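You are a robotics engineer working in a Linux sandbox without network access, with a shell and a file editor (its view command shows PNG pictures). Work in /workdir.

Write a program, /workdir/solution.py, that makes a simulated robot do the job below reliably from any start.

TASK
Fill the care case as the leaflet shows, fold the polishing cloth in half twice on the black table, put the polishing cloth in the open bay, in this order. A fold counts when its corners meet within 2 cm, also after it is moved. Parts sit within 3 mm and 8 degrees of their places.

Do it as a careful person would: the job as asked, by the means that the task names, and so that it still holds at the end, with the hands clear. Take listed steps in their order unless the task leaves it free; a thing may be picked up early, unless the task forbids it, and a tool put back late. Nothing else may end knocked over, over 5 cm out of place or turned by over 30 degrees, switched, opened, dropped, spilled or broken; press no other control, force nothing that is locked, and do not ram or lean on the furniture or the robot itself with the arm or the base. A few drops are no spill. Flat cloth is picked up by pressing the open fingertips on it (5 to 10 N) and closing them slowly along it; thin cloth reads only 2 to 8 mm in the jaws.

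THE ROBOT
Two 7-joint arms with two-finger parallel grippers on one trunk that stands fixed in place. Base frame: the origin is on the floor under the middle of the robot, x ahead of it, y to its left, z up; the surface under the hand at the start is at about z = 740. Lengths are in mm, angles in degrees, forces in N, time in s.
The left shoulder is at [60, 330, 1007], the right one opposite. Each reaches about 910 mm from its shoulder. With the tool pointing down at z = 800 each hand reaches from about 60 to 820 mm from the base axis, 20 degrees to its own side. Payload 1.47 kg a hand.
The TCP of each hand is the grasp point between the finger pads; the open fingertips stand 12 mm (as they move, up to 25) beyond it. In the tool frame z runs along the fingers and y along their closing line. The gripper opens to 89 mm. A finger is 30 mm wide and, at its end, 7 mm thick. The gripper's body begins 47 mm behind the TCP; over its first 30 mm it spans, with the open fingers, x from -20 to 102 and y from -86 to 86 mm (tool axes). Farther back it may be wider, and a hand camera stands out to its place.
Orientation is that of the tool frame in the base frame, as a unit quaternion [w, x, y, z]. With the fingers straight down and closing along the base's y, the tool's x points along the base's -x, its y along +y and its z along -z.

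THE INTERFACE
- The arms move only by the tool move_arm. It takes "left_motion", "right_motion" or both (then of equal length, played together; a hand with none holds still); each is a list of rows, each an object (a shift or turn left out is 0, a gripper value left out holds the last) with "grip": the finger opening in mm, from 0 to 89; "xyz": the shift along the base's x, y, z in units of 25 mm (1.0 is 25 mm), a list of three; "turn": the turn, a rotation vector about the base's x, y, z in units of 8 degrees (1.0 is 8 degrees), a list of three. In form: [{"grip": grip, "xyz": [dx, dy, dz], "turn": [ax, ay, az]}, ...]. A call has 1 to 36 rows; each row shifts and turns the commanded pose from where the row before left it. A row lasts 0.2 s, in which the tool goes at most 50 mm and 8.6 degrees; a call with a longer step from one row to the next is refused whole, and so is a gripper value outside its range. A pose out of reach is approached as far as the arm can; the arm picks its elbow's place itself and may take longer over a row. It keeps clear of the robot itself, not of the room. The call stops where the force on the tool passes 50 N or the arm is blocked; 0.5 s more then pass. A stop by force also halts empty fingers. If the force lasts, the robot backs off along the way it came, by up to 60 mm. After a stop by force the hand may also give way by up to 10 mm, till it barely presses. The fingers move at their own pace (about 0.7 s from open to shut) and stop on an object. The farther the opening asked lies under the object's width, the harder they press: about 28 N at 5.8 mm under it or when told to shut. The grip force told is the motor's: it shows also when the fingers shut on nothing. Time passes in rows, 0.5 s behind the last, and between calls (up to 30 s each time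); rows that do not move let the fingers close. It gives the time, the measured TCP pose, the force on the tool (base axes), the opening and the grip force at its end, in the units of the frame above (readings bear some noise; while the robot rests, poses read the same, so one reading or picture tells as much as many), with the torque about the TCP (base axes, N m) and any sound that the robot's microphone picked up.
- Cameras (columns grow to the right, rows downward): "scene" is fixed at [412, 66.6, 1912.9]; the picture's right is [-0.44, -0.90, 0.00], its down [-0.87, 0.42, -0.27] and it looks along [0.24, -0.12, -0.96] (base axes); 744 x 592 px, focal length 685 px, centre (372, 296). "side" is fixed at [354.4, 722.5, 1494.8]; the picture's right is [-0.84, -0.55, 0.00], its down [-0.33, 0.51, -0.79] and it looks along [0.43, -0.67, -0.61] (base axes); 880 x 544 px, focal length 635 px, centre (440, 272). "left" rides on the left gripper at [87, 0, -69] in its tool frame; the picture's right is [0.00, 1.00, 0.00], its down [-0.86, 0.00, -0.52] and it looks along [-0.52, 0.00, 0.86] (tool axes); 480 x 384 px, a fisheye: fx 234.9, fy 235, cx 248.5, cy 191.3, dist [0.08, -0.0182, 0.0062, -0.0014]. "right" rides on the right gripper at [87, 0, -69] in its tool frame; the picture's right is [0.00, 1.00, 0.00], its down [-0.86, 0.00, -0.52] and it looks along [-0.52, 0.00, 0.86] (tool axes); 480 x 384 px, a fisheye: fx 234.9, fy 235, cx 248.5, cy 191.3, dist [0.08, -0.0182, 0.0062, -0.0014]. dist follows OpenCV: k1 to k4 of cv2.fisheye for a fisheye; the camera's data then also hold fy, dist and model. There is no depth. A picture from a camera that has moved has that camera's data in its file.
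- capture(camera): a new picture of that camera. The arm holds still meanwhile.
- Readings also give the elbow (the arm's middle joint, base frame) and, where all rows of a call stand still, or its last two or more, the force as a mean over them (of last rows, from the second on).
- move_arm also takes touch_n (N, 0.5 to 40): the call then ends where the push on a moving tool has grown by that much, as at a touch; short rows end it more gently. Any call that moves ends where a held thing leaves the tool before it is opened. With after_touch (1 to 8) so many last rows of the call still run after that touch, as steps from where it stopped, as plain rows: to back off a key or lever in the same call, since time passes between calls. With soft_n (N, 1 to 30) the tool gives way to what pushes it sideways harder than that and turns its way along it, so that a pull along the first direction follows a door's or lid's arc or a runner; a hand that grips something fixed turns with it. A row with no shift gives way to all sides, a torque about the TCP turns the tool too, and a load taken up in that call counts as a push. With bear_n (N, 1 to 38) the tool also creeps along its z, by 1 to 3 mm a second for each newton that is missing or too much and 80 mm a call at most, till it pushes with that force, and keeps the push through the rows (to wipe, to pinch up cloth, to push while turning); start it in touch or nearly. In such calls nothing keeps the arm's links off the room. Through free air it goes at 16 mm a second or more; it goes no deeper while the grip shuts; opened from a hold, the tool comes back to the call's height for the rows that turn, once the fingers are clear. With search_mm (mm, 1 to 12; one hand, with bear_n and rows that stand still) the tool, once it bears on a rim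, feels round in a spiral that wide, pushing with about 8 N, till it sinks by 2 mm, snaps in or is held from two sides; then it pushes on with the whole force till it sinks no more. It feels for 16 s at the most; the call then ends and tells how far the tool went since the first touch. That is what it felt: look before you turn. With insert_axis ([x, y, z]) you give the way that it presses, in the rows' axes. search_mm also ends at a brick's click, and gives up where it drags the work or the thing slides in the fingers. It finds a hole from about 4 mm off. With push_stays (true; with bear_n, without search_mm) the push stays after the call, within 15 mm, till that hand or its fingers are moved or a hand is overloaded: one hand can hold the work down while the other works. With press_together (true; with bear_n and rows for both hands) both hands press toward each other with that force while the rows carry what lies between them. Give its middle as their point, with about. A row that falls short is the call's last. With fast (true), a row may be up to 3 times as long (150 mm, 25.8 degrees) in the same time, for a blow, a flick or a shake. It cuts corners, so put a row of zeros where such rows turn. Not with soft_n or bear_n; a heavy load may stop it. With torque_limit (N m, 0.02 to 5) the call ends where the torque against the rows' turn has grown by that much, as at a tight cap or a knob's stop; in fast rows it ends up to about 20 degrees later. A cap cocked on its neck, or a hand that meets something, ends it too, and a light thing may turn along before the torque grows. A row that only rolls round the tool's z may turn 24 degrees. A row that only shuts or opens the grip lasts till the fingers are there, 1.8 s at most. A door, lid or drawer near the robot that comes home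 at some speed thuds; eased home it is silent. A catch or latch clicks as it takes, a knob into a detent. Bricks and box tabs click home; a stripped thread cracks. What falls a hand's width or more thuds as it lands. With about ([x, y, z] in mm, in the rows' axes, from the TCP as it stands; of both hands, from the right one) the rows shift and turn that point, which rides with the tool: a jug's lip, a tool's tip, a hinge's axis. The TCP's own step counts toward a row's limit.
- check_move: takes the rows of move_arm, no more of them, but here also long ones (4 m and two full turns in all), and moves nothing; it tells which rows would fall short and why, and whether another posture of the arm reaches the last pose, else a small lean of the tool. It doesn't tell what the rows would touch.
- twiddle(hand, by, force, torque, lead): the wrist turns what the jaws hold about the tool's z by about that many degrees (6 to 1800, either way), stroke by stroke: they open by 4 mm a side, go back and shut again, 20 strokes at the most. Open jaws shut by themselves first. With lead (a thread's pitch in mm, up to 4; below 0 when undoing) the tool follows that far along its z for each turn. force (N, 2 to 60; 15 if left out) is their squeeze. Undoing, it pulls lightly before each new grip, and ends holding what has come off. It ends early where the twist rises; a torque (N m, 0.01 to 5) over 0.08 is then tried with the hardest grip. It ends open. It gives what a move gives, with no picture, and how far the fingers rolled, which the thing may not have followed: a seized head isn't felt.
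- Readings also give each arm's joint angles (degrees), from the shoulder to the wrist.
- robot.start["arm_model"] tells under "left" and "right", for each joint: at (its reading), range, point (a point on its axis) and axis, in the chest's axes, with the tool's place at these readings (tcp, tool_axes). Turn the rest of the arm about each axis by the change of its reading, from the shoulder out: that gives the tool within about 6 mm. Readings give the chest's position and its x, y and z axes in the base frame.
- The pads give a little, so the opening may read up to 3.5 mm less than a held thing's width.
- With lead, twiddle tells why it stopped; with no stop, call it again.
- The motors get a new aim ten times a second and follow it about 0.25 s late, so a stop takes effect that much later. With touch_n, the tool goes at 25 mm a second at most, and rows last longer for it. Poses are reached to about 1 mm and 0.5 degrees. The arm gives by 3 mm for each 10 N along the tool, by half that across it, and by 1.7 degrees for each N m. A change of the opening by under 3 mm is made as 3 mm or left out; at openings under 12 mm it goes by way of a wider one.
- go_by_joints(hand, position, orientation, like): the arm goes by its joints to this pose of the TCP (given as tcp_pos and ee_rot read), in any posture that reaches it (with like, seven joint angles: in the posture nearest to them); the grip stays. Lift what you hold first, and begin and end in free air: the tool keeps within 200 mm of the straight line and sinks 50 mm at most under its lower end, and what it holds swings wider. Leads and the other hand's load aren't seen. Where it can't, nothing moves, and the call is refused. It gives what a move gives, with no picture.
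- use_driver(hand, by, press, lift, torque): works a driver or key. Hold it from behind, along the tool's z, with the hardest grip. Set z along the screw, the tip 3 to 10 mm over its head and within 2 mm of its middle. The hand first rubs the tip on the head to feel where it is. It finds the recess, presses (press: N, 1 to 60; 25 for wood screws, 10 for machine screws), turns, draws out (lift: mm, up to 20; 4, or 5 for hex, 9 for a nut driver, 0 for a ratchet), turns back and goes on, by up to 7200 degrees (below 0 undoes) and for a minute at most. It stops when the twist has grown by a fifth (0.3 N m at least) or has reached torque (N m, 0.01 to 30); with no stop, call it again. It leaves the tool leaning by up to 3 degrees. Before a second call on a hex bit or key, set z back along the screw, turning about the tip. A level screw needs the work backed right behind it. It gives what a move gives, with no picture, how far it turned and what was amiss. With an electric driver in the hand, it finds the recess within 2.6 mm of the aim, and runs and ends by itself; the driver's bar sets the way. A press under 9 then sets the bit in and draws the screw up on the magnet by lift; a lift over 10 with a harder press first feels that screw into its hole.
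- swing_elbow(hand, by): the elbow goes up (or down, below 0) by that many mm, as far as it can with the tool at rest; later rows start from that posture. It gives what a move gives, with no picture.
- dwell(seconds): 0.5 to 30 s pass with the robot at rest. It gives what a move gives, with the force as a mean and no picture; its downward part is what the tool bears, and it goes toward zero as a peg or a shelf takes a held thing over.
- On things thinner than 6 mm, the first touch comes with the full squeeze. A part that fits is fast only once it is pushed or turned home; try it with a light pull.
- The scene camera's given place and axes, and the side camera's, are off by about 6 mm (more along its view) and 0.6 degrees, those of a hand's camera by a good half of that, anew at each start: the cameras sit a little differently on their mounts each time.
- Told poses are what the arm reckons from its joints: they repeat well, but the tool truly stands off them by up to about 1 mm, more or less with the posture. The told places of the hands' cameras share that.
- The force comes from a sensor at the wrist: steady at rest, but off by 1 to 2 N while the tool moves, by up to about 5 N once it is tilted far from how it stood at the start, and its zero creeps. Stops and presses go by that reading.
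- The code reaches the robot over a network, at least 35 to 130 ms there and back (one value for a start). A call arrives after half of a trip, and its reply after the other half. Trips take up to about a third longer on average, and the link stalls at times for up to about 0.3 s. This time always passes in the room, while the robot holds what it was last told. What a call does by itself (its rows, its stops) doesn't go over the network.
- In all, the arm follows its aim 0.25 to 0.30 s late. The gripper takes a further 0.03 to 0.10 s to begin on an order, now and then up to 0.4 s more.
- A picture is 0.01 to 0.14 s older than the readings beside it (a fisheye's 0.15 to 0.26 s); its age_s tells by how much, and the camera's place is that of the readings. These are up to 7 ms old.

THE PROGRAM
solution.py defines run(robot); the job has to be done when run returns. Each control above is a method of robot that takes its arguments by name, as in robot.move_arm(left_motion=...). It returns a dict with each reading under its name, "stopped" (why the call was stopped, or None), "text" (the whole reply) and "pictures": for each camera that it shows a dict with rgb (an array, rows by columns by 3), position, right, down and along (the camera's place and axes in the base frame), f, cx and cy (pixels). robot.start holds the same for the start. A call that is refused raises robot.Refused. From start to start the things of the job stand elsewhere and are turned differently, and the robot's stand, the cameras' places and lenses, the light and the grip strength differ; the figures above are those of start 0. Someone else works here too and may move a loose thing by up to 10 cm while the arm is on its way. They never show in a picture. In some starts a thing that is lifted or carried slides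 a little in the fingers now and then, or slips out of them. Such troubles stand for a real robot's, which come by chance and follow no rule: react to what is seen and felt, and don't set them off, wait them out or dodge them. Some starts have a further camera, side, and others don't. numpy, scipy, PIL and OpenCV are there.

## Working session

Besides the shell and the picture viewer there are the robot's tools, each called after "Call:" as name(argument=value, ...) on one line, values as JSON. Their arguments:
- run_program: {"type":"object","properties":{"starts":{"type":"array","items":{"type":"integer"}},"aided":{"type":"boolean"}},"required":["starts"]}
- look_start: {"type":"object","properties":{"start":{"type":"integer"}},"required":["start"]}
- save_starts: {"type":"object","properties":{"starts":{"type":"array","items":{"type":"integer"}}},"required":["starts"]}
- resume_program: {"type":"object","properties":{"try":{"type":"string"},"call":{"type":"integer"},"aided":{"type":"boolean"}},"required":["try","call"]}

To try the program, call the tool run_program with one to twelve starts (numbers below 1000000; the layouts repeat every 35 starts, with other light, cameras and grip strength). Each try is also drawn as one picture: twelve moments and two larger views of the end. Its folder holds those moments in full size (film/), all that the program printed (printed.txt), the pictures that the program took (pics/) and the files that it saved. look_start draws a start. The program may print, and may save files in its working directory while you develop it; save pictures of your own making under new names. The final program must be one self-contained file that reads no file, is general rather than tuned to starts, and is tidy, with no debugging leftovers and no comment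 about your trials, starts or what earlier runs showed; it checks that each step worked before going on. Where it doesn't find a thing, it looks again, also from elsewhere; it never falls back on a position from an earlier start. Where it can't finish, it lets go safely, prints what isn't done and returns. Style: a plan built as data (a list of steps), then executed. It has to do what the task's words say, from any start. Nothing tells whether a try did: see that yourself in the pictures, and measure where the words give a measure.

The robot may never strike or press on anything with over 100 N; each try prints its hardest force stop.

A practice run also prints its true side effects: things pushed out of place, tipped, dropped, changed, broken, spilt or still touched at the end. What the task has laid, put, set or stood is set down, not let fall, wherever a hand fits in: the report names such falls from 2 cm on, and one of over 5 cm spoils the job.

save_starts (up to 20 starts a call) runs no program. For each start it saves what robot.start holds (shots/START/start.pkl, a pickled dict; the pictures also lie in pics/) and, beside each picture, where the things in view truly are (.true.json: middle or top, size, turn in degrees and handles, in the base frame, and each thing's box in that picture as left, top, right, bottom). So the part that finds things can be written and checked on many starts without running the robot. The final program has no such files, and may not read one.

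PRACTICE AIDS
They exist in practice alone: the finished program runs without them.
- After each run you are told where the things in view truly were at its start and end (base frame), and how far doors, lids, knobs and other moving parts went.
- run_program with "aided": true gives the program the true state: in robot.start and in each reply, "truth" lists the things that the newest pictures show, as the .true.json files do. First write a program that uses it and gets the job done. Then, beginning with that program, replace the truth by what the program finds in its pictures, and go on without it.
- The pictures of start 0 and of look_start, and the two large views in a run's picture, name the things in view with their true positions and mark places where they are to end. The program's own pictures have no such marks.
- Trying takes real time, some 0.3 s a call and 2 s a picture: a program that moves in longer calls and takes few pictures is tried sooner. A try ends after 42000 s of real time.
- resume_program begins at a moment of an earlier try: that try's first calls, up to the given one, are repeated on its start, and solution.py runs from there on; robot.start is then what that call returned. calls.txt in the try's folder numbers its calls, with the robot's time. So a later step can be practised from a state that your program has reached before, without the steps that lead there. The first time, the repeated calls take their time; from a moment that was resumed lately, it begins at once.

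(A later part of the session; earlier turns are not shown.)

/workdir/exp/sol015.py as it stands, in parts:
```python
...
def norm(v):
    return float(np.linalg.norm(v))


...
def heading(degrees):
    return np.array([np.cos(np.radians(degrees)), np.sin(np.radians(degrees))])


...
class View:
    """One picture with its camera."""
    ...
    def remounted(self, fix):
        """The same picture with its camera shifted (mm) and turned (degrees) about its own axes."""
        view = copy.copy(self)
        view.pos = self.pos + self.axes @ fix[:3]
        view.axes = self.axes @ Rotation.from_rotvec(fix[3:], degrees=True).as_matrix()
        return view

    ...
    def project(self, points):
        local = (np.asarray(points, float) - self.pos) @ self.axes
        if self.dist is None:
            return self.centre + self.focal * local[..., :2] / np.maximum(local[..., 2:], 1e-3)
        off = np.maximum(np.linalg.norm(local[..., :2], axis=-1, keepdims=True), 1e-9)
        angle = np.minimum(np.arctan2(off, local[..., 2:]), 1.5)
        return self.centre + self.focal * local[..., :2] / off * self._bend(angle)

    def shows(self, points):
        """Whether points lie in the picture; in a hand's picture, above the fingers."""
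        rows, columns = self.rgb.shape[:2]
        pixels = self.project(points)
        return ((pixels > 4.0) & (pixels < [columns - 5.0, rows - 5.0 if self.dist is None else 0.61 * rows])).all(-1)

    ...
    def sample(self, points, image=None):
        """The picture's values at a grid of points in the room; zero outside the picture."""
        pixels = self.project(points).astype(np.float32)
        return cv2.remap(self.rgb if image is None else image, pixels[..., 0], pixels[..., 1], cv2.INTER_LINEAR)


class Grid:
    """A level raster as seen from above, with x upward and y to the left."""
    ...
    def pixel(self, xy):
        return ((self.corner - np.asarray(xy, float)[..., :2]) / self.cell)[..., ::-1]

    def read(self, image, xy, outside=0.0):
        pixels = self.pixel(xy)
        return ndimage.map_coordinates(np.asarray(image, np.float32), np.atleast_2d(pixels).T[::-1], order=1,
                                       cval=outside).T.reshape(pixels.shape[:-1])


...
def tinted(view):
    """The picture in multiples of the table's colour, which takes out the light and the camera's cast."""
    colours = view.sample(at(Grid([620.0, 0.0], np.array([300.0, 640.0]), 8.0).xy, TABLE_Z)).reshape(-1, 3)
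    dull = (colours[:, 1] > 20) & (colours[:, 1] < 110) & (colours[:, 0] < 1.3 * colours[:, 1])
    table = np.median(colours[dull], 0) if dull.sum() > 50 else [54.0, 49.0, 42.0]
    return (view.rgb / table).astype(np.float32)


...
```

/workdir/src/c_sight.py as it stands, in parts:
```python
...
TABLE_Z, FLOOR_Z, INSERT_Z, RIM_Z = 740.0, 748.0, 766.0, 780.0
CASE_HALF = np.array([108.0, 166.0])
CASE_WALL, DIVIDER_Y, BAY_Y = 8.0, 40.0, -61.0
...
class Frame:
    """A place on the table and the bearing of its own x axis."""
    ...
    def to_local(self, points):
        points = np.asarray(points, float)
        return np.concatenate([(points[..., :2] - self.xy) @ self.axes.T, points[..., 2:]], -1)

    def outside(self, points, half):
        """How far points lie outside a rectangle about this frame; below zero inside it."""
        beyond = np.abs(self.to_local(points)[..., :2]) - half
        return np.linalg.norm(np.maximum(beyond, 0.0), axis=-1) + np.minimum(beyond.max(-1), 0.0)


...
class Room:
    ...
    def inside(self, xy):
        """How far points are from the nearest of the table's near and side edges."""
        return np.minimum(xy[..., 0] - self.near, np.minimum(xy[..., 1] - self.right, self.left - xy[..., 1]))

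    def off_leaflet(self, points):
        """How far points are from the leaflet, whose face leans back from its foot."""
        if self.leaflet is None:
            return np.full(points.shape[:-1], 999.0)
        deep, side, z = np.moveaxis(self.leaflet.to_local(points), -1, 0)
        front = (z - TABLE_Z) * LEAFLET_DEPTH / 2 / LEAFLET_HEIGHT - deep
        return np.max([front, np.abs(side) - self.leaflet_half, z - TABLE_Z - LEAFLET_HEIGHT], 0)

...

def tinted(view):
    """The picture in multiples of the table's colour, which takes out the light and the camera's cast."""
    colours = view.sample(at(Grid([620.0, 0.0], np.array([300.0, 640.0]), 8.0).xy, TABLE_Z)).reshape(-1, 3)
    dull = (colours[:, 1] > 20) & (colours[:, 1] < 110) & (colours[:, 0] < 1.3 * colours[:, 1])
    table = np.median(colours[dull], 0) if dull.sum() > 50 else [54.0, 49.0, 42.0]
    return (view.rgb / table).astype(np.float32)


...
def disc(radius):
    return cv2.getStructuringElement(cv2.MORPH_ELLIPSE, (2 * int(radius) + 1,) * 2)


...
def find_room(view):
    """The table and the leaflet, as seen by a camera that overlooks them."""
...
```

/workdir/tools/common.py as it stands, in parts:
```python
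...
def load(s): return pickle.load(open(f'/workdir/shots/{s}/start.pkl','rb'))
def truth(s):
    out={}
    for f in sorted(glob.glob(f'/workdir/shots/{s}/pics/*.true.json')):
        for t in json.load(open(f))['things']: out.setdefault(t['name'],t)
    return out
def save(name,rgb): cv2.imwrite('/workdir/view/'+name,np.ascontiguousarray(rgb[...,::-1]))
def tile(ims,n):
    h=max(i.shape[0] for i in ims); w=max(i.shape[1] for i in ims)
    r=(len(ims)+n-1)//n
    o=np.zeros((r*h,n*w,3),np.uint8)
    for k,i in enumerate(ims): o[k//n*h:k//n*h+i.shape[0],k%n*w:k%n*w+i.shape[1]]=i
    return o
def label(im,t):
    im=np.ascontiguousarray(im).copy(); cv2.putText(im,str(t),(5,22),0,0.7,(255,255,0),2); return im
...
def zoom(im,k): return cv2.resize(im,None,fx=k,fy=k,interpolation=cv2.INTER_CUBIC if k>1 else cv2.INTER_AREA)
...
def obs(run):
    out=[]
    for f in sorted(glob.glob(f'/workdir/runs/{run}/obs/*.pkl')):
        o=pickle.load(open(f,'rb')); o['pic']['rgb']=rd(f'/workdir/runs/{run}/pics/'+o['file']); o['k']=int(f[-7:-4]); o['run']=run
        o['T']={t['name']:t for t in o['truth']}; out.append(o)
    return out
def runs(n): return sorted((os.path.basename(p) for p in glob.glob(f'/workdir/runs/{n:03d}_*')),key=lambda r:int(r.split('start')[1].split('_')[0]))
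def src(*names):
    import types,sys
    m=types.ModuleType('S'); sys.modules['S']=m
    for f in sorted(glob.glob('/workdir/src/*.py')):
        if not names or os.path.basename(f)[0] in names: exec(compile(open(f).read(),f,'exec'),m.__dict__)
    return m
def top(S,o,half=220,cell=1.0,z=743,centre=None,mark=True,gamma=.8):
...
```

View /workdir/view/a.png

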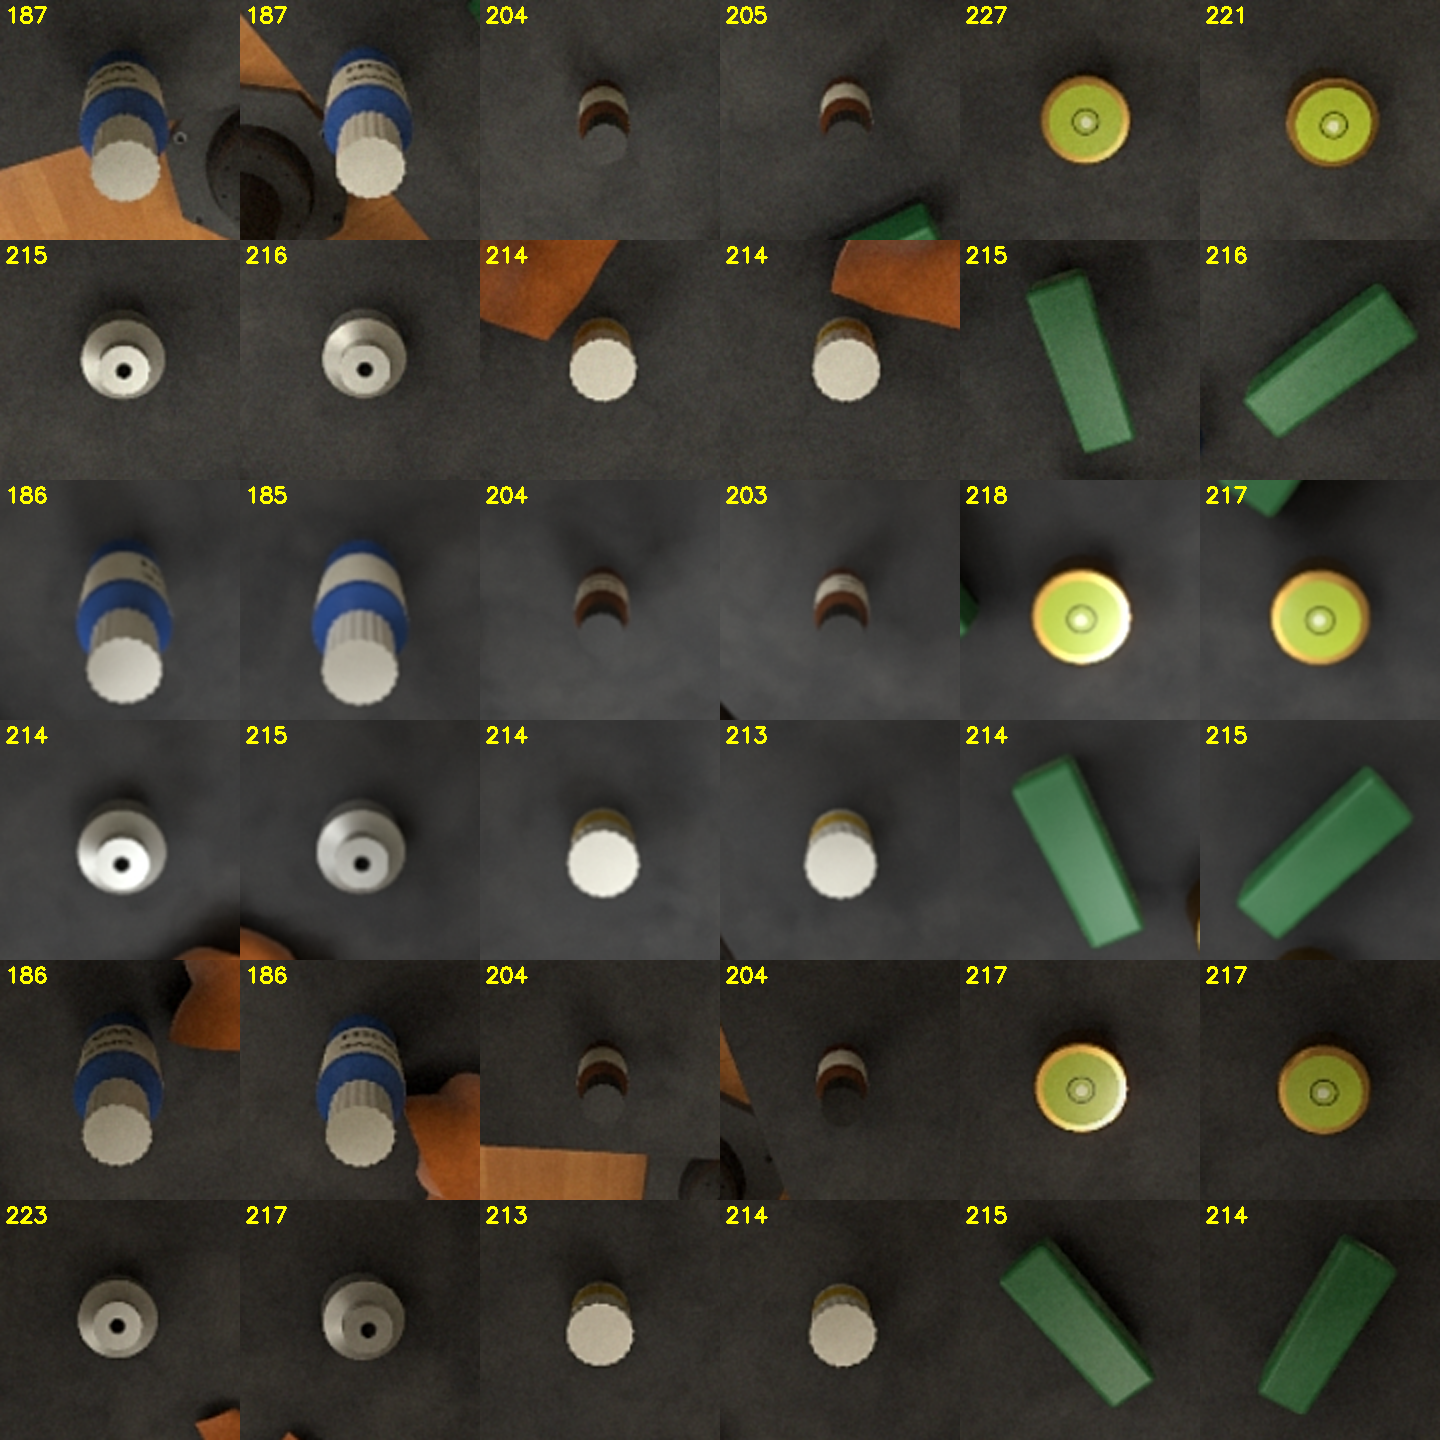

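```bash
cd /workdir/tools; cat > v2.py <<'EOF'
from common import *
S=src('a','b','c')
names=['groove wash bottle','stylus drops vial','bubble level','singles adapter','tip putty pot','groove brush']
ims=[]
for n in names:
    best=[]
    for s in range(40):
        st=load(s); T=truth(s)
        if 'side' not in st['pictures'] or n not in T: continue
        v=S.View(st['pictures']['side']); c=np.array(T[n]['centre'])
        el=np.degrees(np.arcsin((v.pos-c)[2]/np.linalg.norm(v.pos-c)))
        u=v.project(c).astype(int)
        if not(40<u[0]<840 and 40<u[1]<500): continue
        best.append((el,s,zoom(v.rgb[u[1]-32:u[1]+32,u[0]-24:u[0]+24],5)))
    best.sort(key=lambda b:b[0])
    ims+= [label(b[2],f"{b[1]} el{b[0]:.0f}") for b in best[:3]]
save('a.png',tile(ims,6))
st=load(0); print(st['pictures'].keys())
EOF
python v2.py; ls ../runs/00[1-5]*/pics | head -80
```

```text
dict_keys(['scene', 'right', 'left', 'side'])
../runs/003_start0/pics:
000_left.json
000_left.png
000_right.json
000_right.png
000_scene.json
000_scene.png
000_side.json
000_side.png
002_right.json
002_right.png
006_left.json
006_left.png
012_left.json
012_left.png
017_left.json
017_left.png
021_left.json
021_left.png
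026_left.json
026_left.png
031_left.json
031_left.png
036_left.json
036_left.png
038_scene.json
038_scene.png

../runs/004_start1/pics:
000_left.json
000_left.png
000_right.json
000_right.png
000_scene.json
000_scene.png
000_side.json
000_side.png
004_left.json
004_left.png
008_left.json
008_left.png
010_left.json
010_left.png
014_right.json
014_right.png
017_right.json
017_right.png
019_right.json
019_right.png
022_scene.json
022_scene.png
023_side.json
023_side.png
037_scene.json
037_scene.png
038_side.json
038_side.png
039_left.json
039_left.png
040_right.json
040_right.png
042_scene.json
042_scene.png
043_side.json
043_side.png
044_left.json
044_left.png
045_right.json
045_right.png
048_scene.json
048_scene.png
049_side.json
049_side.png

../runs/004_start13/pics:
000_left.json
000_left.png
000_right.json
000_right.png
000_scene.json
```

View /workdir/view/a.png

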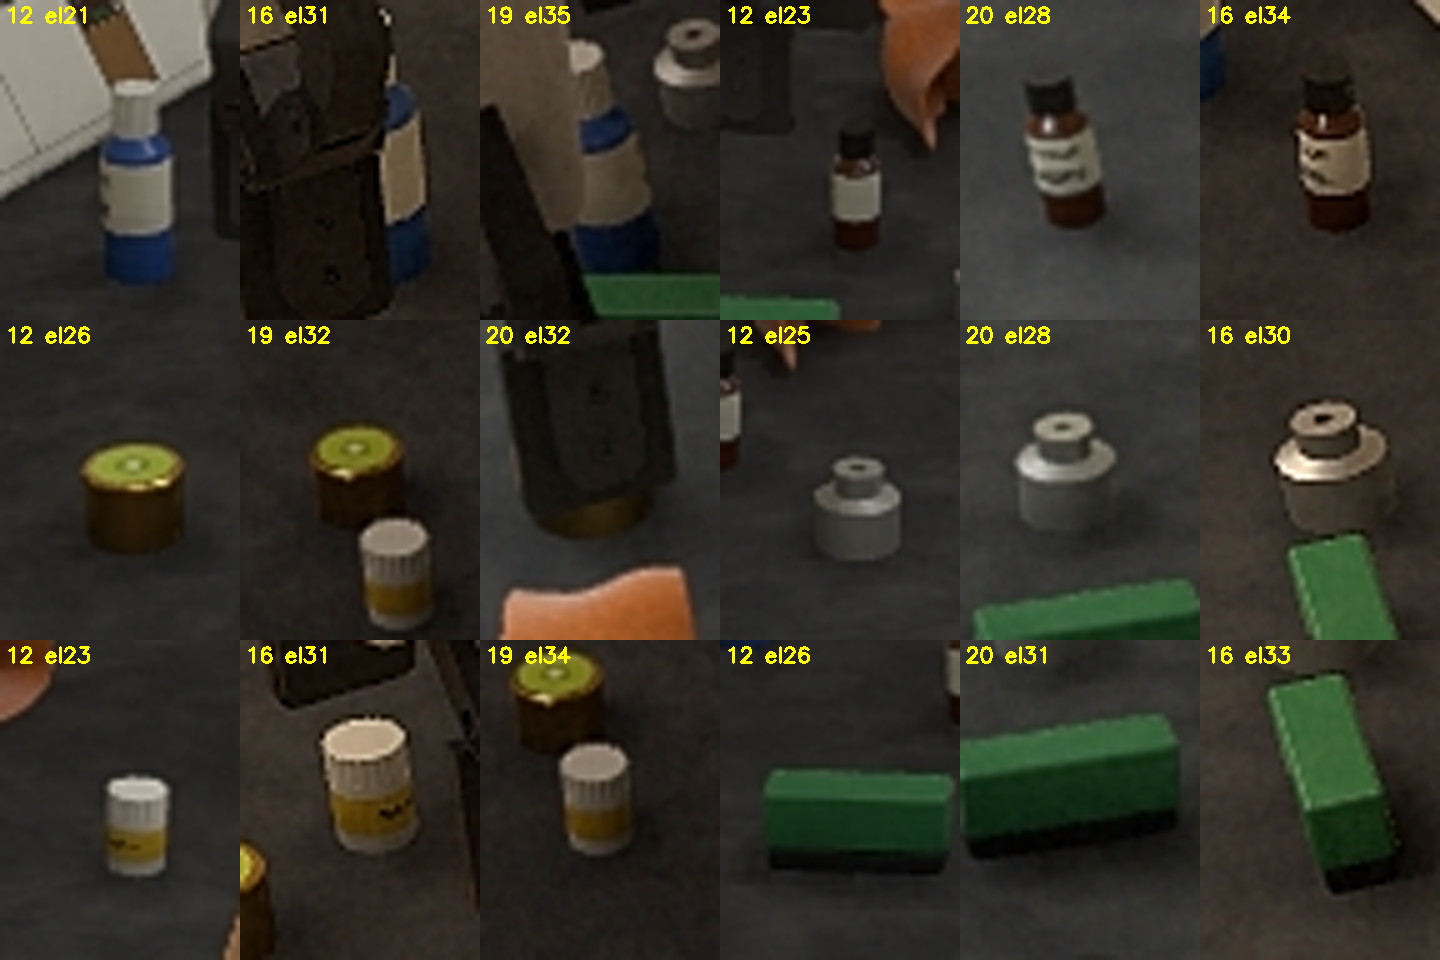

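```bash
cd /workdir; cat > src/c2_parts.py <<'EOF'


# ---------------------------------------------------------------- seeing the parts

# Colours as logarithms of brightness, red over green and green over blue: lower and upper bounds.
PAINTS = {"blue": ((-0.9, -2.2, -1.8), (1.2, -0.35, -0.55)),
          "pale": ((0.5, -0.14, -0.16), (2.2, 0.16, 0.25)),
          "steel": ((0.3, -0.14, -0.16), (2.2, 0.16, 0.25)),
          "brown": ((-1.3, 0.35, -0.1), (0.25, 1.6, 1.0)),
          "black": ((-2.5, -0.25, -0.3), (0.25, 0.25, 0.3)),
          "lime": ((0.5, -0.45, 0.4), (2.0, -0.1, 1.8)),
          "brass": ((-0.7, 0.0, 0.4), (2.0, 0.5, 2.0)),
          "amber": ((0.1, 0.0, 0.55), (1.6, 0.45, 2.0)),
          "green": ((-0.7, -1.6, 0.1), (1.4, -0.4, 0.8))}


@dataclass(frozen=True)
class Placement:
    """Where a part's middle is and how it is turned; its own z points to its top."""
    pos: np.ndarray
    rot: Rotation

    @property
    def up(self):
        return self.rot.apply([0.0, 0.0, 1.0])

    @property
    def tilt(self):
        return float(np.degrees(np.arccos(np.clip(self.up[2], -1.0, 1.0))))

    def to_room(self, local):
        return self.pos + local @ self.rot.as_matrix().T

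    def nudged(self, by):
        return Placement(self.pos + by[:3], Rotation.from_rotvec(by[3:], degrees=True) * self.rot)


@dataclass(frozen=True)
class Part:
    """A part as a stack of painted bands (from and to a height, from and to a half width), with its pocket."""
    name: str
    pocket: tuple
    bands: tuple
    grip_height: float
    long: float = 0.0

    @property
    def height(self):
        return max(band[1] for band in self.bands)

    @cached_property
    def half(self):
        radius = max(band[2] for band in self.bands)
        return np.array([self.long or radius, radius])

    @property
    def grip_width(self):
        return 2.0 * next(band[3] for band in self.bands if band[1] > self.grip_height + 2.0)

    def ring(self, height, radius, count=24):
        ways = heading(np.arange(count) * 360.0 / count).T
        if self.long:
            ways = ways / np.abs(ways).max(1, keepdims=True)
        return at(ways * (self.half + radius - self.half[1]), height - self.height / 2)

    @cached_property
    def hulls(self):
        return np.array([np.concatenate([self.ring(z0, r0), self.ring(z1, r1)]) for z0, z1, r0, r1, _ in self.bands])

    @cached_property
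    def skin(self):
        return np.concatenate([self.ring(z0 + share * (z1 - z0), r0 + share * (r1 - r0), 32) for z0, z1, r0, r1, _ in self.bands
                               for share in np.linspace(0.0, 1.0, 2 + int((z1 - z0) / 10.0))])

    def resting(self, xy, level, yaw=0.0, tilt=0.0):
        """The part on a level support: upright, on its side or upside down."""
        rot = Rotation.from_euler("xz", [tilt, yaw], degrees=True)
        return Placement(at(xy, level - rot.apply(self.skin)[:, 2].min()), rot)

    def seated(self, case, turn=0.0):
        return self.resting(case.to_room(self.pocket), FLOOR_Z, case.yaw + turn)


# In the order of the leaflet, each with its pocket's place in the case.
PARTS = [
    Part("wash bottle", (-70.0, 130.0), ((0, 22, 17, 17, "blue"), (22, 62, 17, 17, "pale"), (62, 68, 17, 17, "blue"),
                                         (68, 78, 17, 11, "blue"), (78, 98, 11, 11, "pale")), 44.0),
    Part("drops vial", (-79.8, 66.2), ((0, 14, 11, 11, "brown"), (14, 38, 11, 11, "pale"), (38, 42, 11, 11, "brown"),
                                       (42, 48, 11, 8, "brown"), (48, 60, 9, 9, "black")), 26.0),
    Part("bubble level", (0.0, 130.0), ((0, 31.9, 21, 21, "brass"), (31.9, 32, 17, 17, "lime")), 19.0),
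    Part("singles adapter", (70.0, 130.0), ((0, 22, 19, 19, "steel"), (22, 27, 19, 11, "steel"),
                                            (27, 37.9, 11, 11, "steel"), (37.9, 38, 3.5, 3.5, "black")), 28.0),
    Part("putty pot", (78.0, 66.2), ((0, 6, 14, 14, "pale"), (6, 24, 14, 14, "amber"), (24, 40, 14, 14, "pale")), 27.0),
    Part("groove brush", (0.0, 66.2), ((0, 10, 12, 12, "black"), (10, 38, 13, 13, "green")), 26.0, long=40.0)]


class Sight:
    """A picture with a map of each paint in it."""

    def __init__(self, view):
        self.view = view
        red, green, blue = np.moveaxis(np.log(cv2.GaussianBlur(tinted(view), (0, 0), 0.6) + 0.05), -1, 0)
        tones = np.stack([green, red - green, green - blue], -1)
        softness = np.array([0.3, 0.12, 0.12], np.float32)
        self.paints = {name: np.clip(0.5 + (np.minimum(tones - np.float32(low), np.float32(high) - tones) / softness).min(-1),
                                     0.0, 1.0) for name, (low, high) in PAINTS.items()}


def silhouette(part, placement, view, corner, zoom, size):
    """The part drawn into a window of the picture: for each pixel the number of its band, from 1."""
    pixels = (view.project(placement.to_room(part.hulls)) - corner + 0.5) * zoom - 0.5
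    eye = (view.pos - placement.pos) @ placement.up + part.height / 2
    drawn = np.zeros(size, np.uint8)
    for i in np.argsort([-max(band[0] - eye, eye - band[1]) for band in part.bands]):
        cv2.fillConvexPoly(drawn, cv2.convexHull(np.round(pixels[i] * 16).astype(np.int32)), int(i) + 1, shift=4)
    return drawn
EOF
cd tools; cat > pdata.py <<'EOF'
from common import *
from scipy.spatial.transform import Rotation as R
TN=['groove wash bottle','stylus drops vial','bubble level','singles adapter','tip putty pot','groove brush']
def true_place(S,i,t):
    return S.Placement(np.array(t['centre'],float),R.from_euler('z',t['yaw'],degrees=True))
def view_of(S,o):
    v=S.View(o['pic']); return v.remounted(o['mount']) if o.get('mount') is not None else v
EOF
cat > v3.py <<'EOF'
from pdata import *
S=src('a','b','c')
data={}
ims=[]
for run in runs(5):
    for o in obs(run):
        if o['tag'] in TN and o['cam']!='scene':
            i=TN.index(o['tag']); P=S.PARTS[i]; v=view_of(S,o); pl=true_place(S,i,o['T'][o['tag']]); G=S.Sight(v)
            def sc(p):
                d=S.silhouette(P,p,v,np.zeros(2),1,v.rgb.shape[:2]); return sum((2*G.paints[b[4]][d==k+1]-1).sum() for k,b in enumerate(P.bands))/(d>0).sum()
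            pl=max((pl.nudged(np.array([x,y,0,0,0,0.])) for x in np.arange(-7,8) for y in np.arange(-7,8)),key=sc)
            d=S.silhouette(P,pl,v,np.zeros(2),1,v.rgb.shape[:2])
            r,g,b=np.moveaxis(np.log(cv2.GaussianBlur(S.tinted(v),(0,0),.6)+.05),-1,0); T=np.stack([g,r-g,g-b],-1)
            for k,bd in enumerate(P.bands):
                m=cv2.erode((d==k+1).astype(np.uint8),np.ones((2,2)))>0; data.setdefault((P.name,k,bd[4]),[]).append(T[m])
            u=v.project(pl.pos).astype(int); c=u-45; im=zoom(np.pad(v.rgb,((100,100),(100,100),(0,0)))[c[1]+100:c[1]+190,c[0]+100:c[0]+190],3)
            d=S.silhouette(P,pl,v,c,3,(270,270)); e=cv2.morphologyEx(d,cv2.MORPH_GRADIENT,np.ones((2,2)))>0; im[e]=(255,0,255); ims.append(label(im,f'{sc(pl):.2f}'))
for k,v in data.items():
    a=np.concatenate(v); print(k,len(a),*[np.round(np.percentile(a[:,j],[3,20,50,80,97]),2).tolist() for j in range(3)] if len(a) else '')
save('a.png',tile(ims[::2],6))
EOF
python v3.py
```

```text
('wash bottle', 0, 'blue') 965 [-1.17, -0.77, -0.48, -0.2, 0.06] [-0.57, -0.46, -0.34, -0.17, -0.04] [-0.63, -0.56, -0.45, -0.3, -0.08]
('wash bottle', 1, 'pale') 3450 [-0.16, 0.28, 0.51, 0.85, 1.09] [-0.05, 0.01, 0.04, 0.06, 0.1] [-0.09, 0.05, 0.11, 0.19, 0.27]
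('wash bottle', 2, 'blue') 296 [-0.27, -0.16, 0.04, 0.19, 0.36] [-0.47, -0.37, -0.25, -0.07, 0.02] [-0.59, -0.5, -0.39, -0.14, 0.01]
('wash bottle', 3, 'blue') 5604 [-0.32, -0.14, 0.07, 0.29, 0.59] [-0.54, -0.49, -0.39, -0.21, 0.0] [-0.63, -0.59, -0.52, -0.37, -0.03]
('wash bottle', 4, 'pale') 10315 [0.25, 0.73, 1.1, 1.24, 1.35] [-0.02, -0.01, 0.0, 0.03, 0.1] [0.0, 0.03, 0.05, 0.08, 0.18]
('drops vial', 0, 'brown') 344 [-1.41, -0.85, -0.45, -0.02, 0.32] [0.07, 0.12, 0.2, 0.35, 0.5] [0.01, 0.12, 0.22, 0.33, 0.54]
('drops vial', 1, 'pale') 1102 [-0.52, 0.07, 0.34, 0.52, 1.0] [-0.07, 0.04, 0.07, 0.13, 0.37] [-0.05, 0.06, 0.14, 0.22, 0.43]
('drops vial', 2, 'brown') 33 [-1.15, -0.95, -0.8, -0.54, -0.23] [0.37, 0.48, 0.52, 0.55, 0.63] [0.39, 0.43, 0.5, 0.65, 0.71]
('drops vial', 3, 'brown') 835 [-1.25, -0.93, -0.65, -0.31, 0.03] [0.06, 0.31, 0.44, 0.51, 0.58] [-0.01, 0.27, 0.39, 0.49, 0.59]
('drops vial', 4, 'black') 4140 [-1.03, -0.61, 0.14, 0.25, 0.3] [-0.1, -0.02, -0.01, 0.02, 0.17] [-0.11, -0.04, -0.01, 0.02, 0.2]
('bubble level', 0, 'brass') 5717 [-1.37, -0.52, 0.34, 1.01, 1.4] [-0.01, 0.11, 0.21, 0.29, 0.49] [0.04, 0.38, 0.63, 0.83, 1.3]
('bubble level', 1, 'lime') 9036 [0.63, 1.08, 1.21, 1.31, 1.47] [-0.18, -0.11, -0.1, -0.07, 0.08] [0.2, 0.59, 0.89, 1.08, 1.25]
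('singles adapter', 0, 'steel') 865 [-0.92, -0.37, 0.08, 0.56, 0.94] [-0.06, -0.0, 0.02, 0.05, 0.14] [-0.05, 0.02, 0.09, 0.15, 0.27]
('singles adapter', 1, 'steel') 4902 [-0.12, 0.4, 0.64, 1.06, 1.43] [-0.07, -0.02, 0.01, 0.03, 0.05] [-0.09, -0.01, 0.04, 0.1, 0.14]
('singles adapter', 2, 'steel') 3914 [0.12, 0.88, 1.21, 1.4, 1.55] [-0.05, -0.04, -0.02, -0.01, 0.01] [-0.04, -0.02, -0.01, 0.01, 0.04]
('singles adapter', 3, 'black') 382 [-2.24, -1.27, 0.19, 1.24, 1.48] [-0.05, -0.03, -0.01, 0.07, 0.23] [-0.03, -0.02, 0.01, 0.15, 0.4]
('putty pot', 0, 'pale') 27 [-0.36, -0.33, 0.03, 0.47, 0.69] [0.04, 0.08, 0.12, 0.17, 0.2] [0.2, 0.26, 0.36, 0.49, 0.63]
('putty pot', 1, 'amber') 680 [-0.43, -0.14, 0.08, 0.4, 0.78] [0.05, 0.11, 0.17, 0.25, 0.44] [0.2, 0.37, 0.64, 0.93, 1.24]
('putty pot', 2, 'pale') 7814 [0.13, 0.7, 1.31, 1.37, 1.42] [-0.04, -0.01, -0.01, 0.0, 0.06] [-0.06, -0.01, 0.02, 0.04, 0.13]
('groove brush', 0, 'black') 39 [-1.12, -1.04, -0.97, -0.89, -0.83] [-0.14, -0.1, -0.05, -0.04, -0.01] [0.06, 0.1, 0.14, 0.18, 0.2]
('groove brush', 1, 'green') 25694 [-0.37, 0.12, 0.67, 0.86, 1.0] [-0.76, -0.63, -0.51, -0.38, -0.14] [0.11, 0.25, 0.34, 0.43, 0.58]
```

View /workdir/view/a.png

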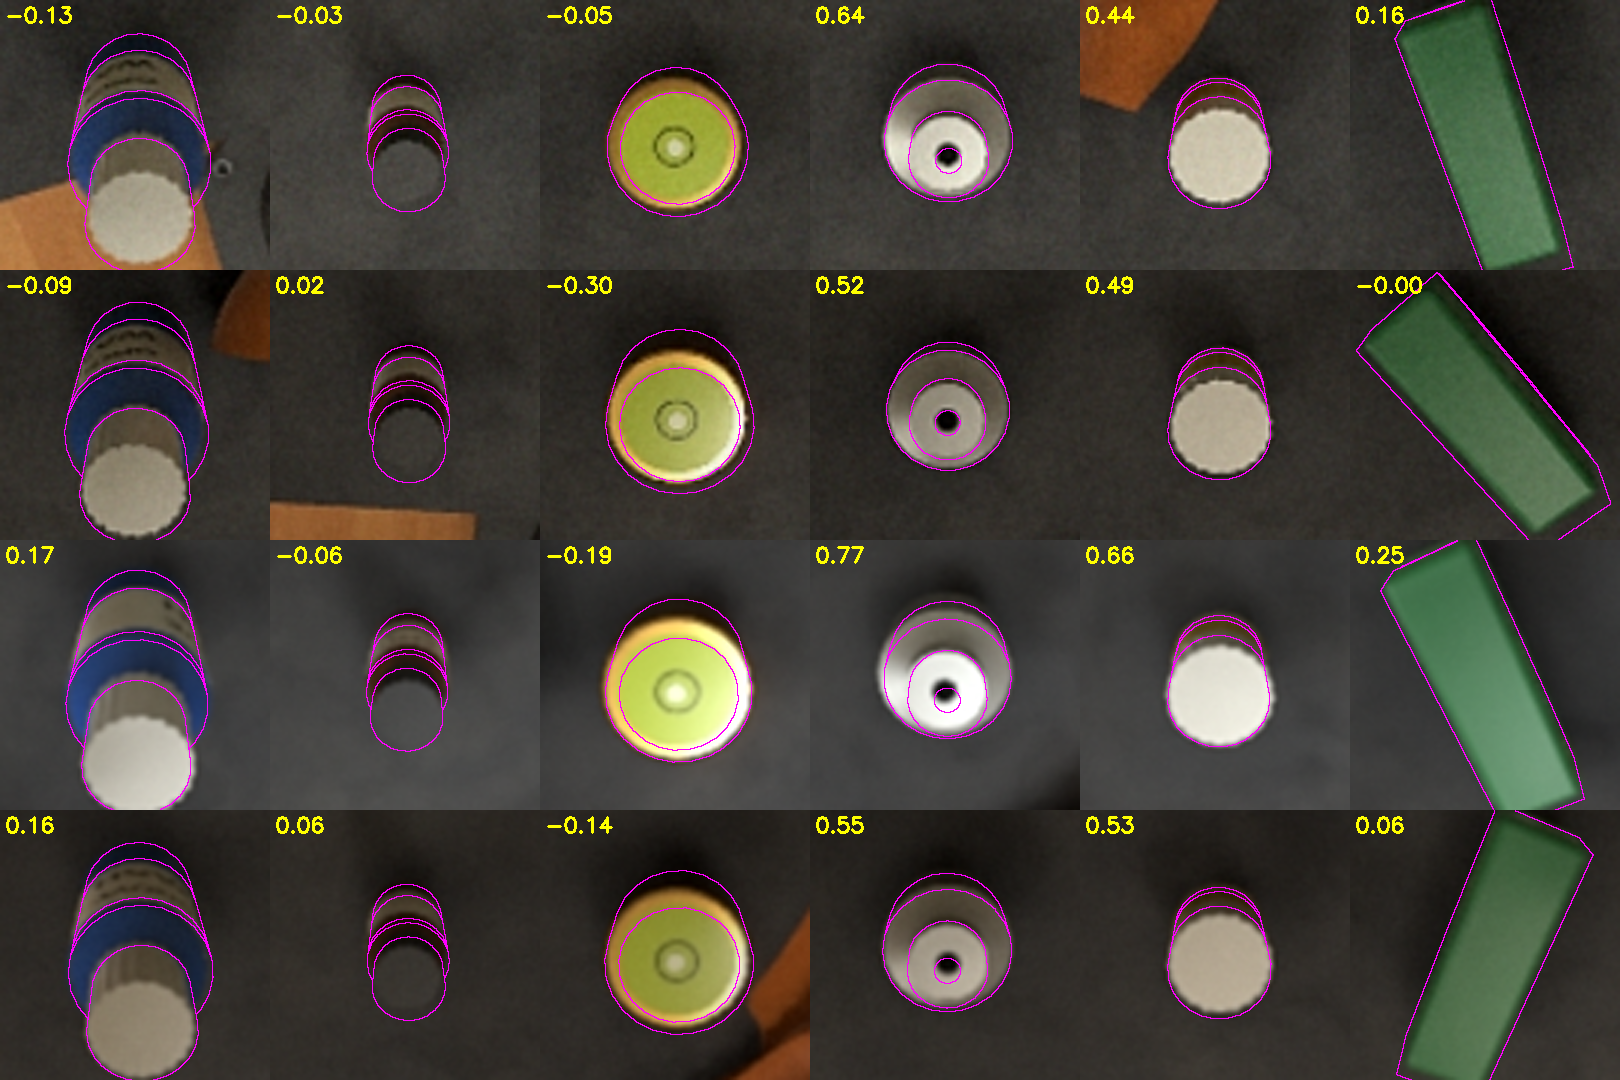

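```bash
cd /workdir; python - <<'EOF'
s=open('src/c2_parts.py').read()
a=s.index('PAINTS = '); b=s.index('@dataclass(frozen=True)\nclass Placement')
s=s[:a]+'''PAINTS = {"blue": ((-1.6, -3.0, -3.0), (1.4, -0.1, -0.22)),
          "pale": ((0.3, -0.16, -0.18), (3.0, 0.2, 0.3)),
          "brown": ((-2.0, 0.2, 0.05), (0.0, 2.0, 1.2)),
          "black": ((-4.0, -0.3, -0.3), (0.45, 0.3, 0.3)),
          "lime": ((0.4, -0.5, 0.25), (3.0, 0.02, 3.0)),
          "brass": ((-1.6, 0.03, 0.3), (3.0, 0.42, 3.0)),
          "amber": ((-0.5, 0.0, 0.35), (2.0, 0.42, 3.0)),
          "green": ((-1.2, -3.0, 0.03), (2.0, -0.22, 0.9))}


'''+s[b:]
a=s.index('# In the order of the leaflet')
s=s[:a]+'''# In the order of the leaflet, each with its pocket's place in the case.
PARTS = [
    Part("wash bottle", (-70.0, 130.0), ((0, 22, 17, 17, "blue"), (22, 62, 17, 17, "pale"), (62, 68, 17, 17, "blue"),
                                         (68, 78, 17, 11, "blue"), (78, 97.9, 11, 11, "pale"),
                                         (97.9, 98, 11, 11, "pale")), 44.0),
    Part("drops vial", (-79.8, 66.2), ((0, 14, 11, 11, "brown"), (14, 38, 11, 11, "pale"), (38, 42, 11, 11, "brown"),
                                       (42, 48, 11, 8, "brown"), (48, 59.9, 9, 9, "black"),
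                                       (59.9, 60, 9, 9, "black")), 26.0),
    Part("bubble level", (0.0, 130.0), ((0, 31.8, 21, 21, "brass"), (31.8, 31.9, 20.5, 20.5, "brass"),
                                        (31.9, 32, 17, 17, "lime")), 19.0),
    Part("singles adapter", (70.0, 130.0), ((0, 22, 19, 19, "pale"), (22, 27, 19, 11, "pale"), (27, 37.8, 11, 11, "pale"),
                                            (37.8, 37.9, 10.5, 10.5, "pale"), (37.9, 38, 3.5, 3.5, "black")), 28.0),
    Part("putty pot", (78.0, 66.2), ((0, 6, 14, 14, "pale"), (6, 24, 14, 14, "amber"), (24, 39.9, 14, 14, "pale"),
                                     (39.9, 40, 14, 14, "pale")), 27.0),
    Part("groove brush", (0.0, 66.2), ((0, 10, 12, 12, "black"), (10, 37.9, 13, 13, "green"),
                                       (37.9, 38, 12, 12, "green")), 26.0, long=40.0)]


class Sight:
    """A picture with a map of each paint in it."""

    def __init__(self, view):
        self.view = view
        self.colours = cv2.GaussianBlur(tinted(view), (0, 0), 0.6) + 0.05
        red, green, blue = cv2.split(np.log(self.colours))
        tones = (green, red - green, green - blue)
        self.paints = {name: np.clip(0.5 + np.min([np.minimum(tone - a, b - tone) / soft for tone, a, b, soft
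                                                   in zip(tones, low, high, (0.3, 0.12, 0.12))], 0), 0.0, 1.0)
                       for name, (low, high) in PAINTS.items()}

    def explain(self, part, placement):
        """Blank out a part that has been found, so that it is not taken for another."""
        drawn = np.zeros(self.colours.shape[:2], np.uint8)
        cv2.fillConvexPoly(drawn, cv2.convexHull(self.view.project(placement.to_room(part.skin)).astype(np.int32)), 1)
        for paint in self.paints.values():
            paint[drawn > 0] = 0.0


class Window:
    """The piece of a picture about a part, enlarged to so many mm to the pixel."""

    def __init__(self, sight, part, middle, play, cell):
        self.part, self.view = part, sight.view
        self.zoom = self.view.focal[0] / norm(middle - self.view.pos) / cell
        side = int(2.0 * (np.hypot(part.half[0], part.height / 2) + play + 6.0) / cell)
        self.corner = self.view.project(middle) - side / 2 / self.zoom
        warp = np.column_stack([np.eye(2), -self.corner]) * self.zoom
        paints = {name: cv2.warpAffine(sight.paints[name], warp, (side, side)) for name in {b[4] for b in part.bands}}
        around = np.max([paint for name, paint in paints.items() if name != "black"], 0)
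        self.paints = np.stack([paints[band[4]].ravel() for band in part.bands] + [around.ravel()])
        self.shades = cv2.warpAffine(np.sqrt(sight.colours), warp, (side, side)).reshape(-1, 3)
        self.weights = np.array([0.3 if band[4] == "black" else 1.0 for band in part.bands])
        self.halo, self.side = disc(4.0 / cell), side

    def draw(self, placement):
        """The pixels that the part and a halo around it cover, and for each its band; the halo comes last."""
        part = self.part
        pixels = (self.view.project(placement.to_room(part.hulls)) - self.corner) * self.zoom
        eye = (self.view.pos - placement.pos) @ placement.up + part.height / 2
        drawn = np.zeros((self.side, self.side), np.uint8)
        for i in np.argsort([-max(band[0] - eye, eye - band[1]) for band in part.bands]):
            cv2.fillConvexPoly(drawn, cv2.convexHull((pixels[i] * 16).astype(np.int32)), int(i) + 1, shift=4)
        covered = np.flatnonzero(cv2.dilate(drawn, self.halo))
        return covered, (drawn.ravel()[covered].astype(int) - 1) % len(self.paints)

    def likeness(self, placement):
        """From 0 to 1: how well each band shows its paint, and the surroundings do not."""
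        covered, bands = self.draw(placement)
        sizes = np.bincount(bands, minlength=len(self.paints))
        shares = np.bincount(bands, self.paints[bands, covered], len(sizes)) / np.maximum(sizes, 1)
        weights = self.weights * np.sqrt(sizes[:-1])
        return float(shares[:-1] @ weights / max(weights.sum(), 1e-9) * (1.0 - shares[-1]))

    def contrast(self, placement):
        """How much of the picture's variation the part's bands account for."""
        covered, bands = self.draw(placement)
        shades = self.shades[covered]
        sizes = np.maximum(np.bincount(bands), 1)
        within = (shades ** 2).sum() - sum((np.bincount(bands, shade) ** 2 / sizes).sum() for shade in shades.T)
        return -within / max(len(covered), 1)


def climb(score, placement, freedoms, steps):
    """Shift and turn a placement along these freedoms, in ever smaller steps, while its score rises."""
    best = score(placement)
    for step in steps:
        for _ in range(6):
            before = best
            for nudge in np.diag([1.0, 1.0, 1.0, 1.5, 1.5, 1.5])[list(freedoms)] * step:
                for tried in (placement.nudged(nudge), placement.nudged(-nudge)):
                    value = score(tried)
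                    if value > best:
                        best, placement = value, tried
                        break
            if best == before:
                break
    return best, placement


def level_freedoms(part, placement):
    return (0, 1, 5) if part.long or 20.0 < placement.tilt < 160.0 else (0, 1)


def sharpen(sight, part, placement, play=8.0):
    """Fit a part near where it is expected. Returns its likeness there and its placement."""
    freedoms = level_freedoms(part, placement)
    window = Window(sight, part, placement.pos, 2.0 * play, 1.0)
    placement = climb(window.likeness, placement, freedoms, (play / 2, play / 4, 1.0))[1]
    fine = Window(sight, part, placement.pos, 3.0, 0.4)
    placement = climb(fine.contrast, placement, freedoms, (0.8, 0.4, 0.2))[1]
    return window.likeness(placement), placement


def spot_part(sight, room, part, tilts):
    """The likeliest placement of a part in a picture, among these tilts, and its likeness."""
    grid = Grid([room.near + 355.0, (room.left + room.right) / 2], np.array([355.0, 660.0]), 4.0)
    found = [(0.0, None)]
    for tilt in tilts:
        middles = at(grid.xy, part.resting([0.0, 0.0], TABLE_Z, 0.0, tilt).pos[2])
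        names = {band[4] for band in part.bands} - {"black"}
        spread = (part.half.sum() + part.height / 4) / 4.0 / grid.cell
        near, wide = (np.array([cv2.GaussianBlur(sight.view.sample(middles, sight.paints[name]), (0, 0), k * spread)
                                for name in names]) for k in (1.0, 2.5))
        hints = np.sqrt(np.maximum(near - wide, 0.0)).sum(0)
        hints *= (room.inside(grid.xy) > 0.0) & (room.off_leaflet(at(grid.xy, TABLE_Z)) > 0.0) & sight.view.shows(middles)
        peaks = (hints == ndimage.maximum_filter(hints, 9)) & (hints > 0.2)
        yaws = range(0, 360, 30) if tilt == 90.0 else range(0, 180, 20) if part.long else [0.0]
        for xy in grid.xy[peaks][np.argsort(-hints[peaks])[:6]]:
            guesses = [part.resting(xy, room.support(xy, part), yaw, tilt) for yaw in yaws]
            window = Window(sight, part, guesses[0].pos, 30.0, 1.6)
            for guess in sorted(guesses, key=window.likeness)[-3:]:
                found.append(climb(window.likeness, guess, level_freedoms(part, guess), (6.0, 3.0, 1.5)))
    return max(found, key=lambda find: find[0])
'''
open('src/c2_parts.py','w').write(s)
s=open('src/c_sight.py').read()
s=s.replace('''

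def tinted(view):''','''
    def support(self, xy, part):
        """The height of what a part at this place rests on."""
        local = self.case.to_local(xy)
        if self.case.outside(xy, CASE_HALF) > 0.0:
            return TABLE_Z
        return FLOOR_Z if local[1] < DIVIDER_Y or norm(local - part.pocket) < 4.0 else INSERT_Z


def tinted(view):''',1)
open('src/c_sight.py','w').write(s)
EOF
mv src/c2_parts.py src/c_sight2.py
cd tools; cat > t_parts.py <<'EOF'
from pdata import *
import time,sys
S=src('a','b','c')
ims=[]; t0=time.time(); rows=[]
for s in range(40):
    st=load(s); T=truth(s); v=S.View(st['pictures']['scene']); room=S.find_room(v); c=T['care case']; room.case=S.Frame(np.array(c['centre'][:2]),c['yaw'])
    seen={t['name'] for t in json.load(open(f'/workdir/shots/{s}/pics/000_scene.true.json'))['things']}
    G=S.Sight(v); out=[]
    for i in (0,5,2,3,4,1):
        P=S.PARTS[i]; sc,pl=S.spot_part(G,room,P,[0.])
        if sc>.45: G.explain(P,pl)
        e=np.linalg.norm(pl.pos[:2]-T[TN[i]]['centre'][:2]) if pl is not None and TN[i] in T else 999
        out.append(f"{P.name.split()[1][:3]} {sc:.2f} {'ok ' if e<30 else 'BAD' if TN[i] in seen else 'hid'}"); rows.append((i,sc,e<30,TN[i] in seen))
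    print(s,' | '.join(out))
print((time.time()-t0)/40)
EOF
python t_parts.py
```

```text
0 bot 0.40 BAD | bru 0.81 ok  | lev 0.76 ok  | ada 0.72 ok  | pot 0.75 ok  | via 0.58 ok 
1 bot 0.67 ok  | bru 0.76 ok  | lev 0.69 ok  | ada 0.56 ok  | pot 0.68 ok  | via 0.63 ok 
2 bot 0.70 ok  | bru 0.85 ok  | lev 0.59 ok  | ada 0.59 ok  | pot 0.58 ok  | via 0.66 ok 
3 bot 0.32 BAD | bru 0.64 ok  | lev 0.72 ok  | ada 0.60 BAD | pot 0.67 ok  | via 0.36 BAD
4 bot 0.58 ok  | bru 0.87 ok  | lev 0.62 ok  | ada 0.65 ok  | pot 0.62 ok  | via 0.57 ok 
5 bot 0.67 ok  | bru 0.74 ok  | lev 0.50 ok  | ada 0.54 ok  | pot 0.46 ok  | via 0.32 BAD
6 bot 0.58 ok  | bru 0.78 ok  | lev 0.45 ok  | ada 0.57 ok  | pot 0.59 ok  | via 0.29 BAD
7 bot 0.75 ok  | bru 0.88 ok  | lev 0.66 ok  | ada 0.67 ok  | pot 0.68 ok  | via 0.55 ok 
8 bot 0.67 ok  | bru 0.84 ok  | lev 0.66 ok  | ada 0.72 ok  | pot 0.60 ok  | via 0.50 ok 
9 bot 0.65 ok  | bru 0.89 ok  | lev 0.66 ok  | ada 0.75 ok  | pot 0.74 ok  | via 0.60 ok 
10 bot 0.76 ok  | bru 0.88 ok  | lev 0.66 ok  | ada 0.70 ok  | pot 0.70 ok  | via 0.62 ok 
11 bot 0.63 ok  | bru 0.65 ok  | lev 0.52 ok  | ada 0.57 BAD | pot 0.32 BAD | via 0.39 BAD
12 bot 0.55 ok  | bru 0.83 ok  | lev 0.63 ok  | ada 0.64 ok  | pot 0.59 ok  | via 0.42 ok 
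13 bot 0.65 ok  | bru 0.80 ok  | lev 0.56 ok  | ada 0.59 ok  | pot 0.64 ok  | via 0.30 BAD
14 bot 0.76 ok  | bru 0.90 ok  | lev 0.70 ok  | ada 0.72 ok  | pot 0.78 ok  | via 0.71 ok 
15 bot 0.72 ok  | bru 0.89 ok  | lev 0.72 ok  | ada 0.77 ok  | pot 0.65 ok  | via 0.51 ok 
16 bot 0.45 ok  | bru 0.38 ok  | lev 0.55 ok  | ada 0.51 ok  | pot 0.56 BAD | via 0.63 BAD
17 bot 0.40 ok  | bru 0.79 ok  | lev 0.60 ok  | ada 0.59 ok  | pot 0.56 ok  | via 0.42 BAD
18 bot 0.72 ok  | bru 0.83 ok  | lev 0.58 ok  | ada 0.62 ok  | pot 0.77 ok  | via 0.71 ok 
19 bot 0.72 ok  | bru 0.86 ok  | lev 0.70 ok  | ada 0.61 ok  | pot 0.68 ok  | via 0.61 ok 
20 bot 0.56 ok  | bru 0.86 ok  | lev 0.57 ok  | ada 0.61 ok  | pot 0.49 ok  | via 0.37 BAD
21 bot 0.64 ok  | bru 0.81 ok  | lev 0.56 ok  | ada 0.59 ok  | pot 0.65 ok  | via 0.53 ok 
22 bot 0.71 ok  | bru 0.87 ok  | lev 0.73 ok  | ada 0.82 ok  | pot 0.80 ok  | via 0.64 ok 
23 bot 0.74 ok  | bru 0.84 ok  | lev 0.64 ok  | ada 0.64 ok  | pot 0.76 ok  | via 0.76 ok 
24 bot 0.56 ok  | bru 0.87 ok  | lev 0.37 ok  | ada 0.68 ok  | pot 0.62 ok  | via 0.53 ok 
25 bot 0.58 ok  | bru 0.83 ok  | lev 0.57 ok  | ada 0.67 ok  | pot 0.64 ok  | via 0.53 ok 
26 bot 0.74 ok  | bru 0.87 ok  | lev 0.68 ok  | ada 0.54 ok  | pot 0.78 ok  | via 0.64 ok 
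27 bot 0.79 ok  | bru 0.87 ok  | lev 0.72 ok  | ada 0.66 ok  | pot 0.39 BAD | via 0.80 ok 
28 bot 0.72 ok  | bru 0.83 ok  | lev 0.67 ok  | ada 0.66 ok  | pot 0.68 ok  | via 0.57 ok 
29 bot 0.52 ok  | bru 0.75 ok  | lev 0.28 BAD | ada 0.62 ok  | pot 0.33 BAD | via 0.25 BAD
30 bot 0.57 ok  | bru 0.78 ok  | lev 0.68 ok  | ada 0.55 ok  | pot 0.70 ok  | via 0.41 BAD
31 bot 0.55 ok  | bru 0.82 ok  | lev 0.57 ok  | ada 0.60 ok  | pot 0.51 ok  | via 0.47 ok 
32 bot 0.74 ok  | bru 0.90 ok  | lev 0.63 ok  | ada 0.68 ok  | pot 0.60 ok  | via 0.39 ok 
33 bot 0.70 ok  | bru 0.87 ok  | lev 0.69 ok  | ada 0.61 ok  | pot 0.74 ok  | via 0.71 BAD
34 bot 0.75 ok  | bru 0.88 ok  | lev 0.69 ok  | ada 0.67 ok  | pot 0.60 ok  | via 0.64 ok 
35 bot 0.67 ok  | bru 0.83 ok  | lev 0.68 ok  | ada 0.68 ok  | pot 0.72 ok  | via 0.63 ok 
36 bot 0.69 ok  | bru 0.30 BAD | lev 0.67 ok  | ada 0.58 BAD | pot 0.25 BAD | via 0.71 ok 
37 bot 0.75 ok  | bru 0.84 ok  | lev 0.56 ok  | ada 0.62 ok  | pot 0.41 BAD | via 0.28 BAD
38 bot 0.77 ok  | bru 0.86 ok  | lev 0.68 ok  | ada 0.71 ok  | pot 0.72 ok  | via 0.27 BAD
39 bot 0.51 ok  | bru 0.78 ok  | lev 0.44 ok  | ada 0.67 ok  | pot 0.48 ok  | via 0.60 ok 
0.5127801537513733
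```

```bash
cd /workdir/tools; cat > t_parts2.py <<'EOF'
from pdata import *
S=src('a','b','c')
ims=[]
def crop(v,p,t):
    u=v.project(p).astype(int); return label(zoom((255*(np.pad(v.rgb,((100,100),(100,100),(0,0)))[u[1]+76:u[1]+124,u[0]+76:u[0]+124]/255.)**.7).astype(np.uint8),3),t)
for s in range(40):
    st=load(s); T=truth(s); v=S.View(st['pictures']['scene']); room=S.find_room(v); c=T['care case']; room.case=S.Frame(np.array(c['centre'][:2]),c['yaw'])
    G=S.Sight(v); out=[]
    for i in (0,5,2,3,4,1):
        P=S.PARTS[i]; sc,pl=S.spot_part(G,room,P,[0.])
        if sc>.45: G.explain(P,pl)
        e=np.linalg.norm(pl.pos[:2]-T[TN[i]]['centre'][:2]) if pl is not None and TN[i] in T else 999
        if e>30 and pl is not None: ims+=[crop(v,np.array(T[TN[i]]['centre']),f"{s} {P.name.split()[1][:3]}"),crop(v,pl.pos,f"{sc:.2f}")]
save('a.png',tile(ims,10))
EOF
python t_parts2.py
```

```text
(no output)
```

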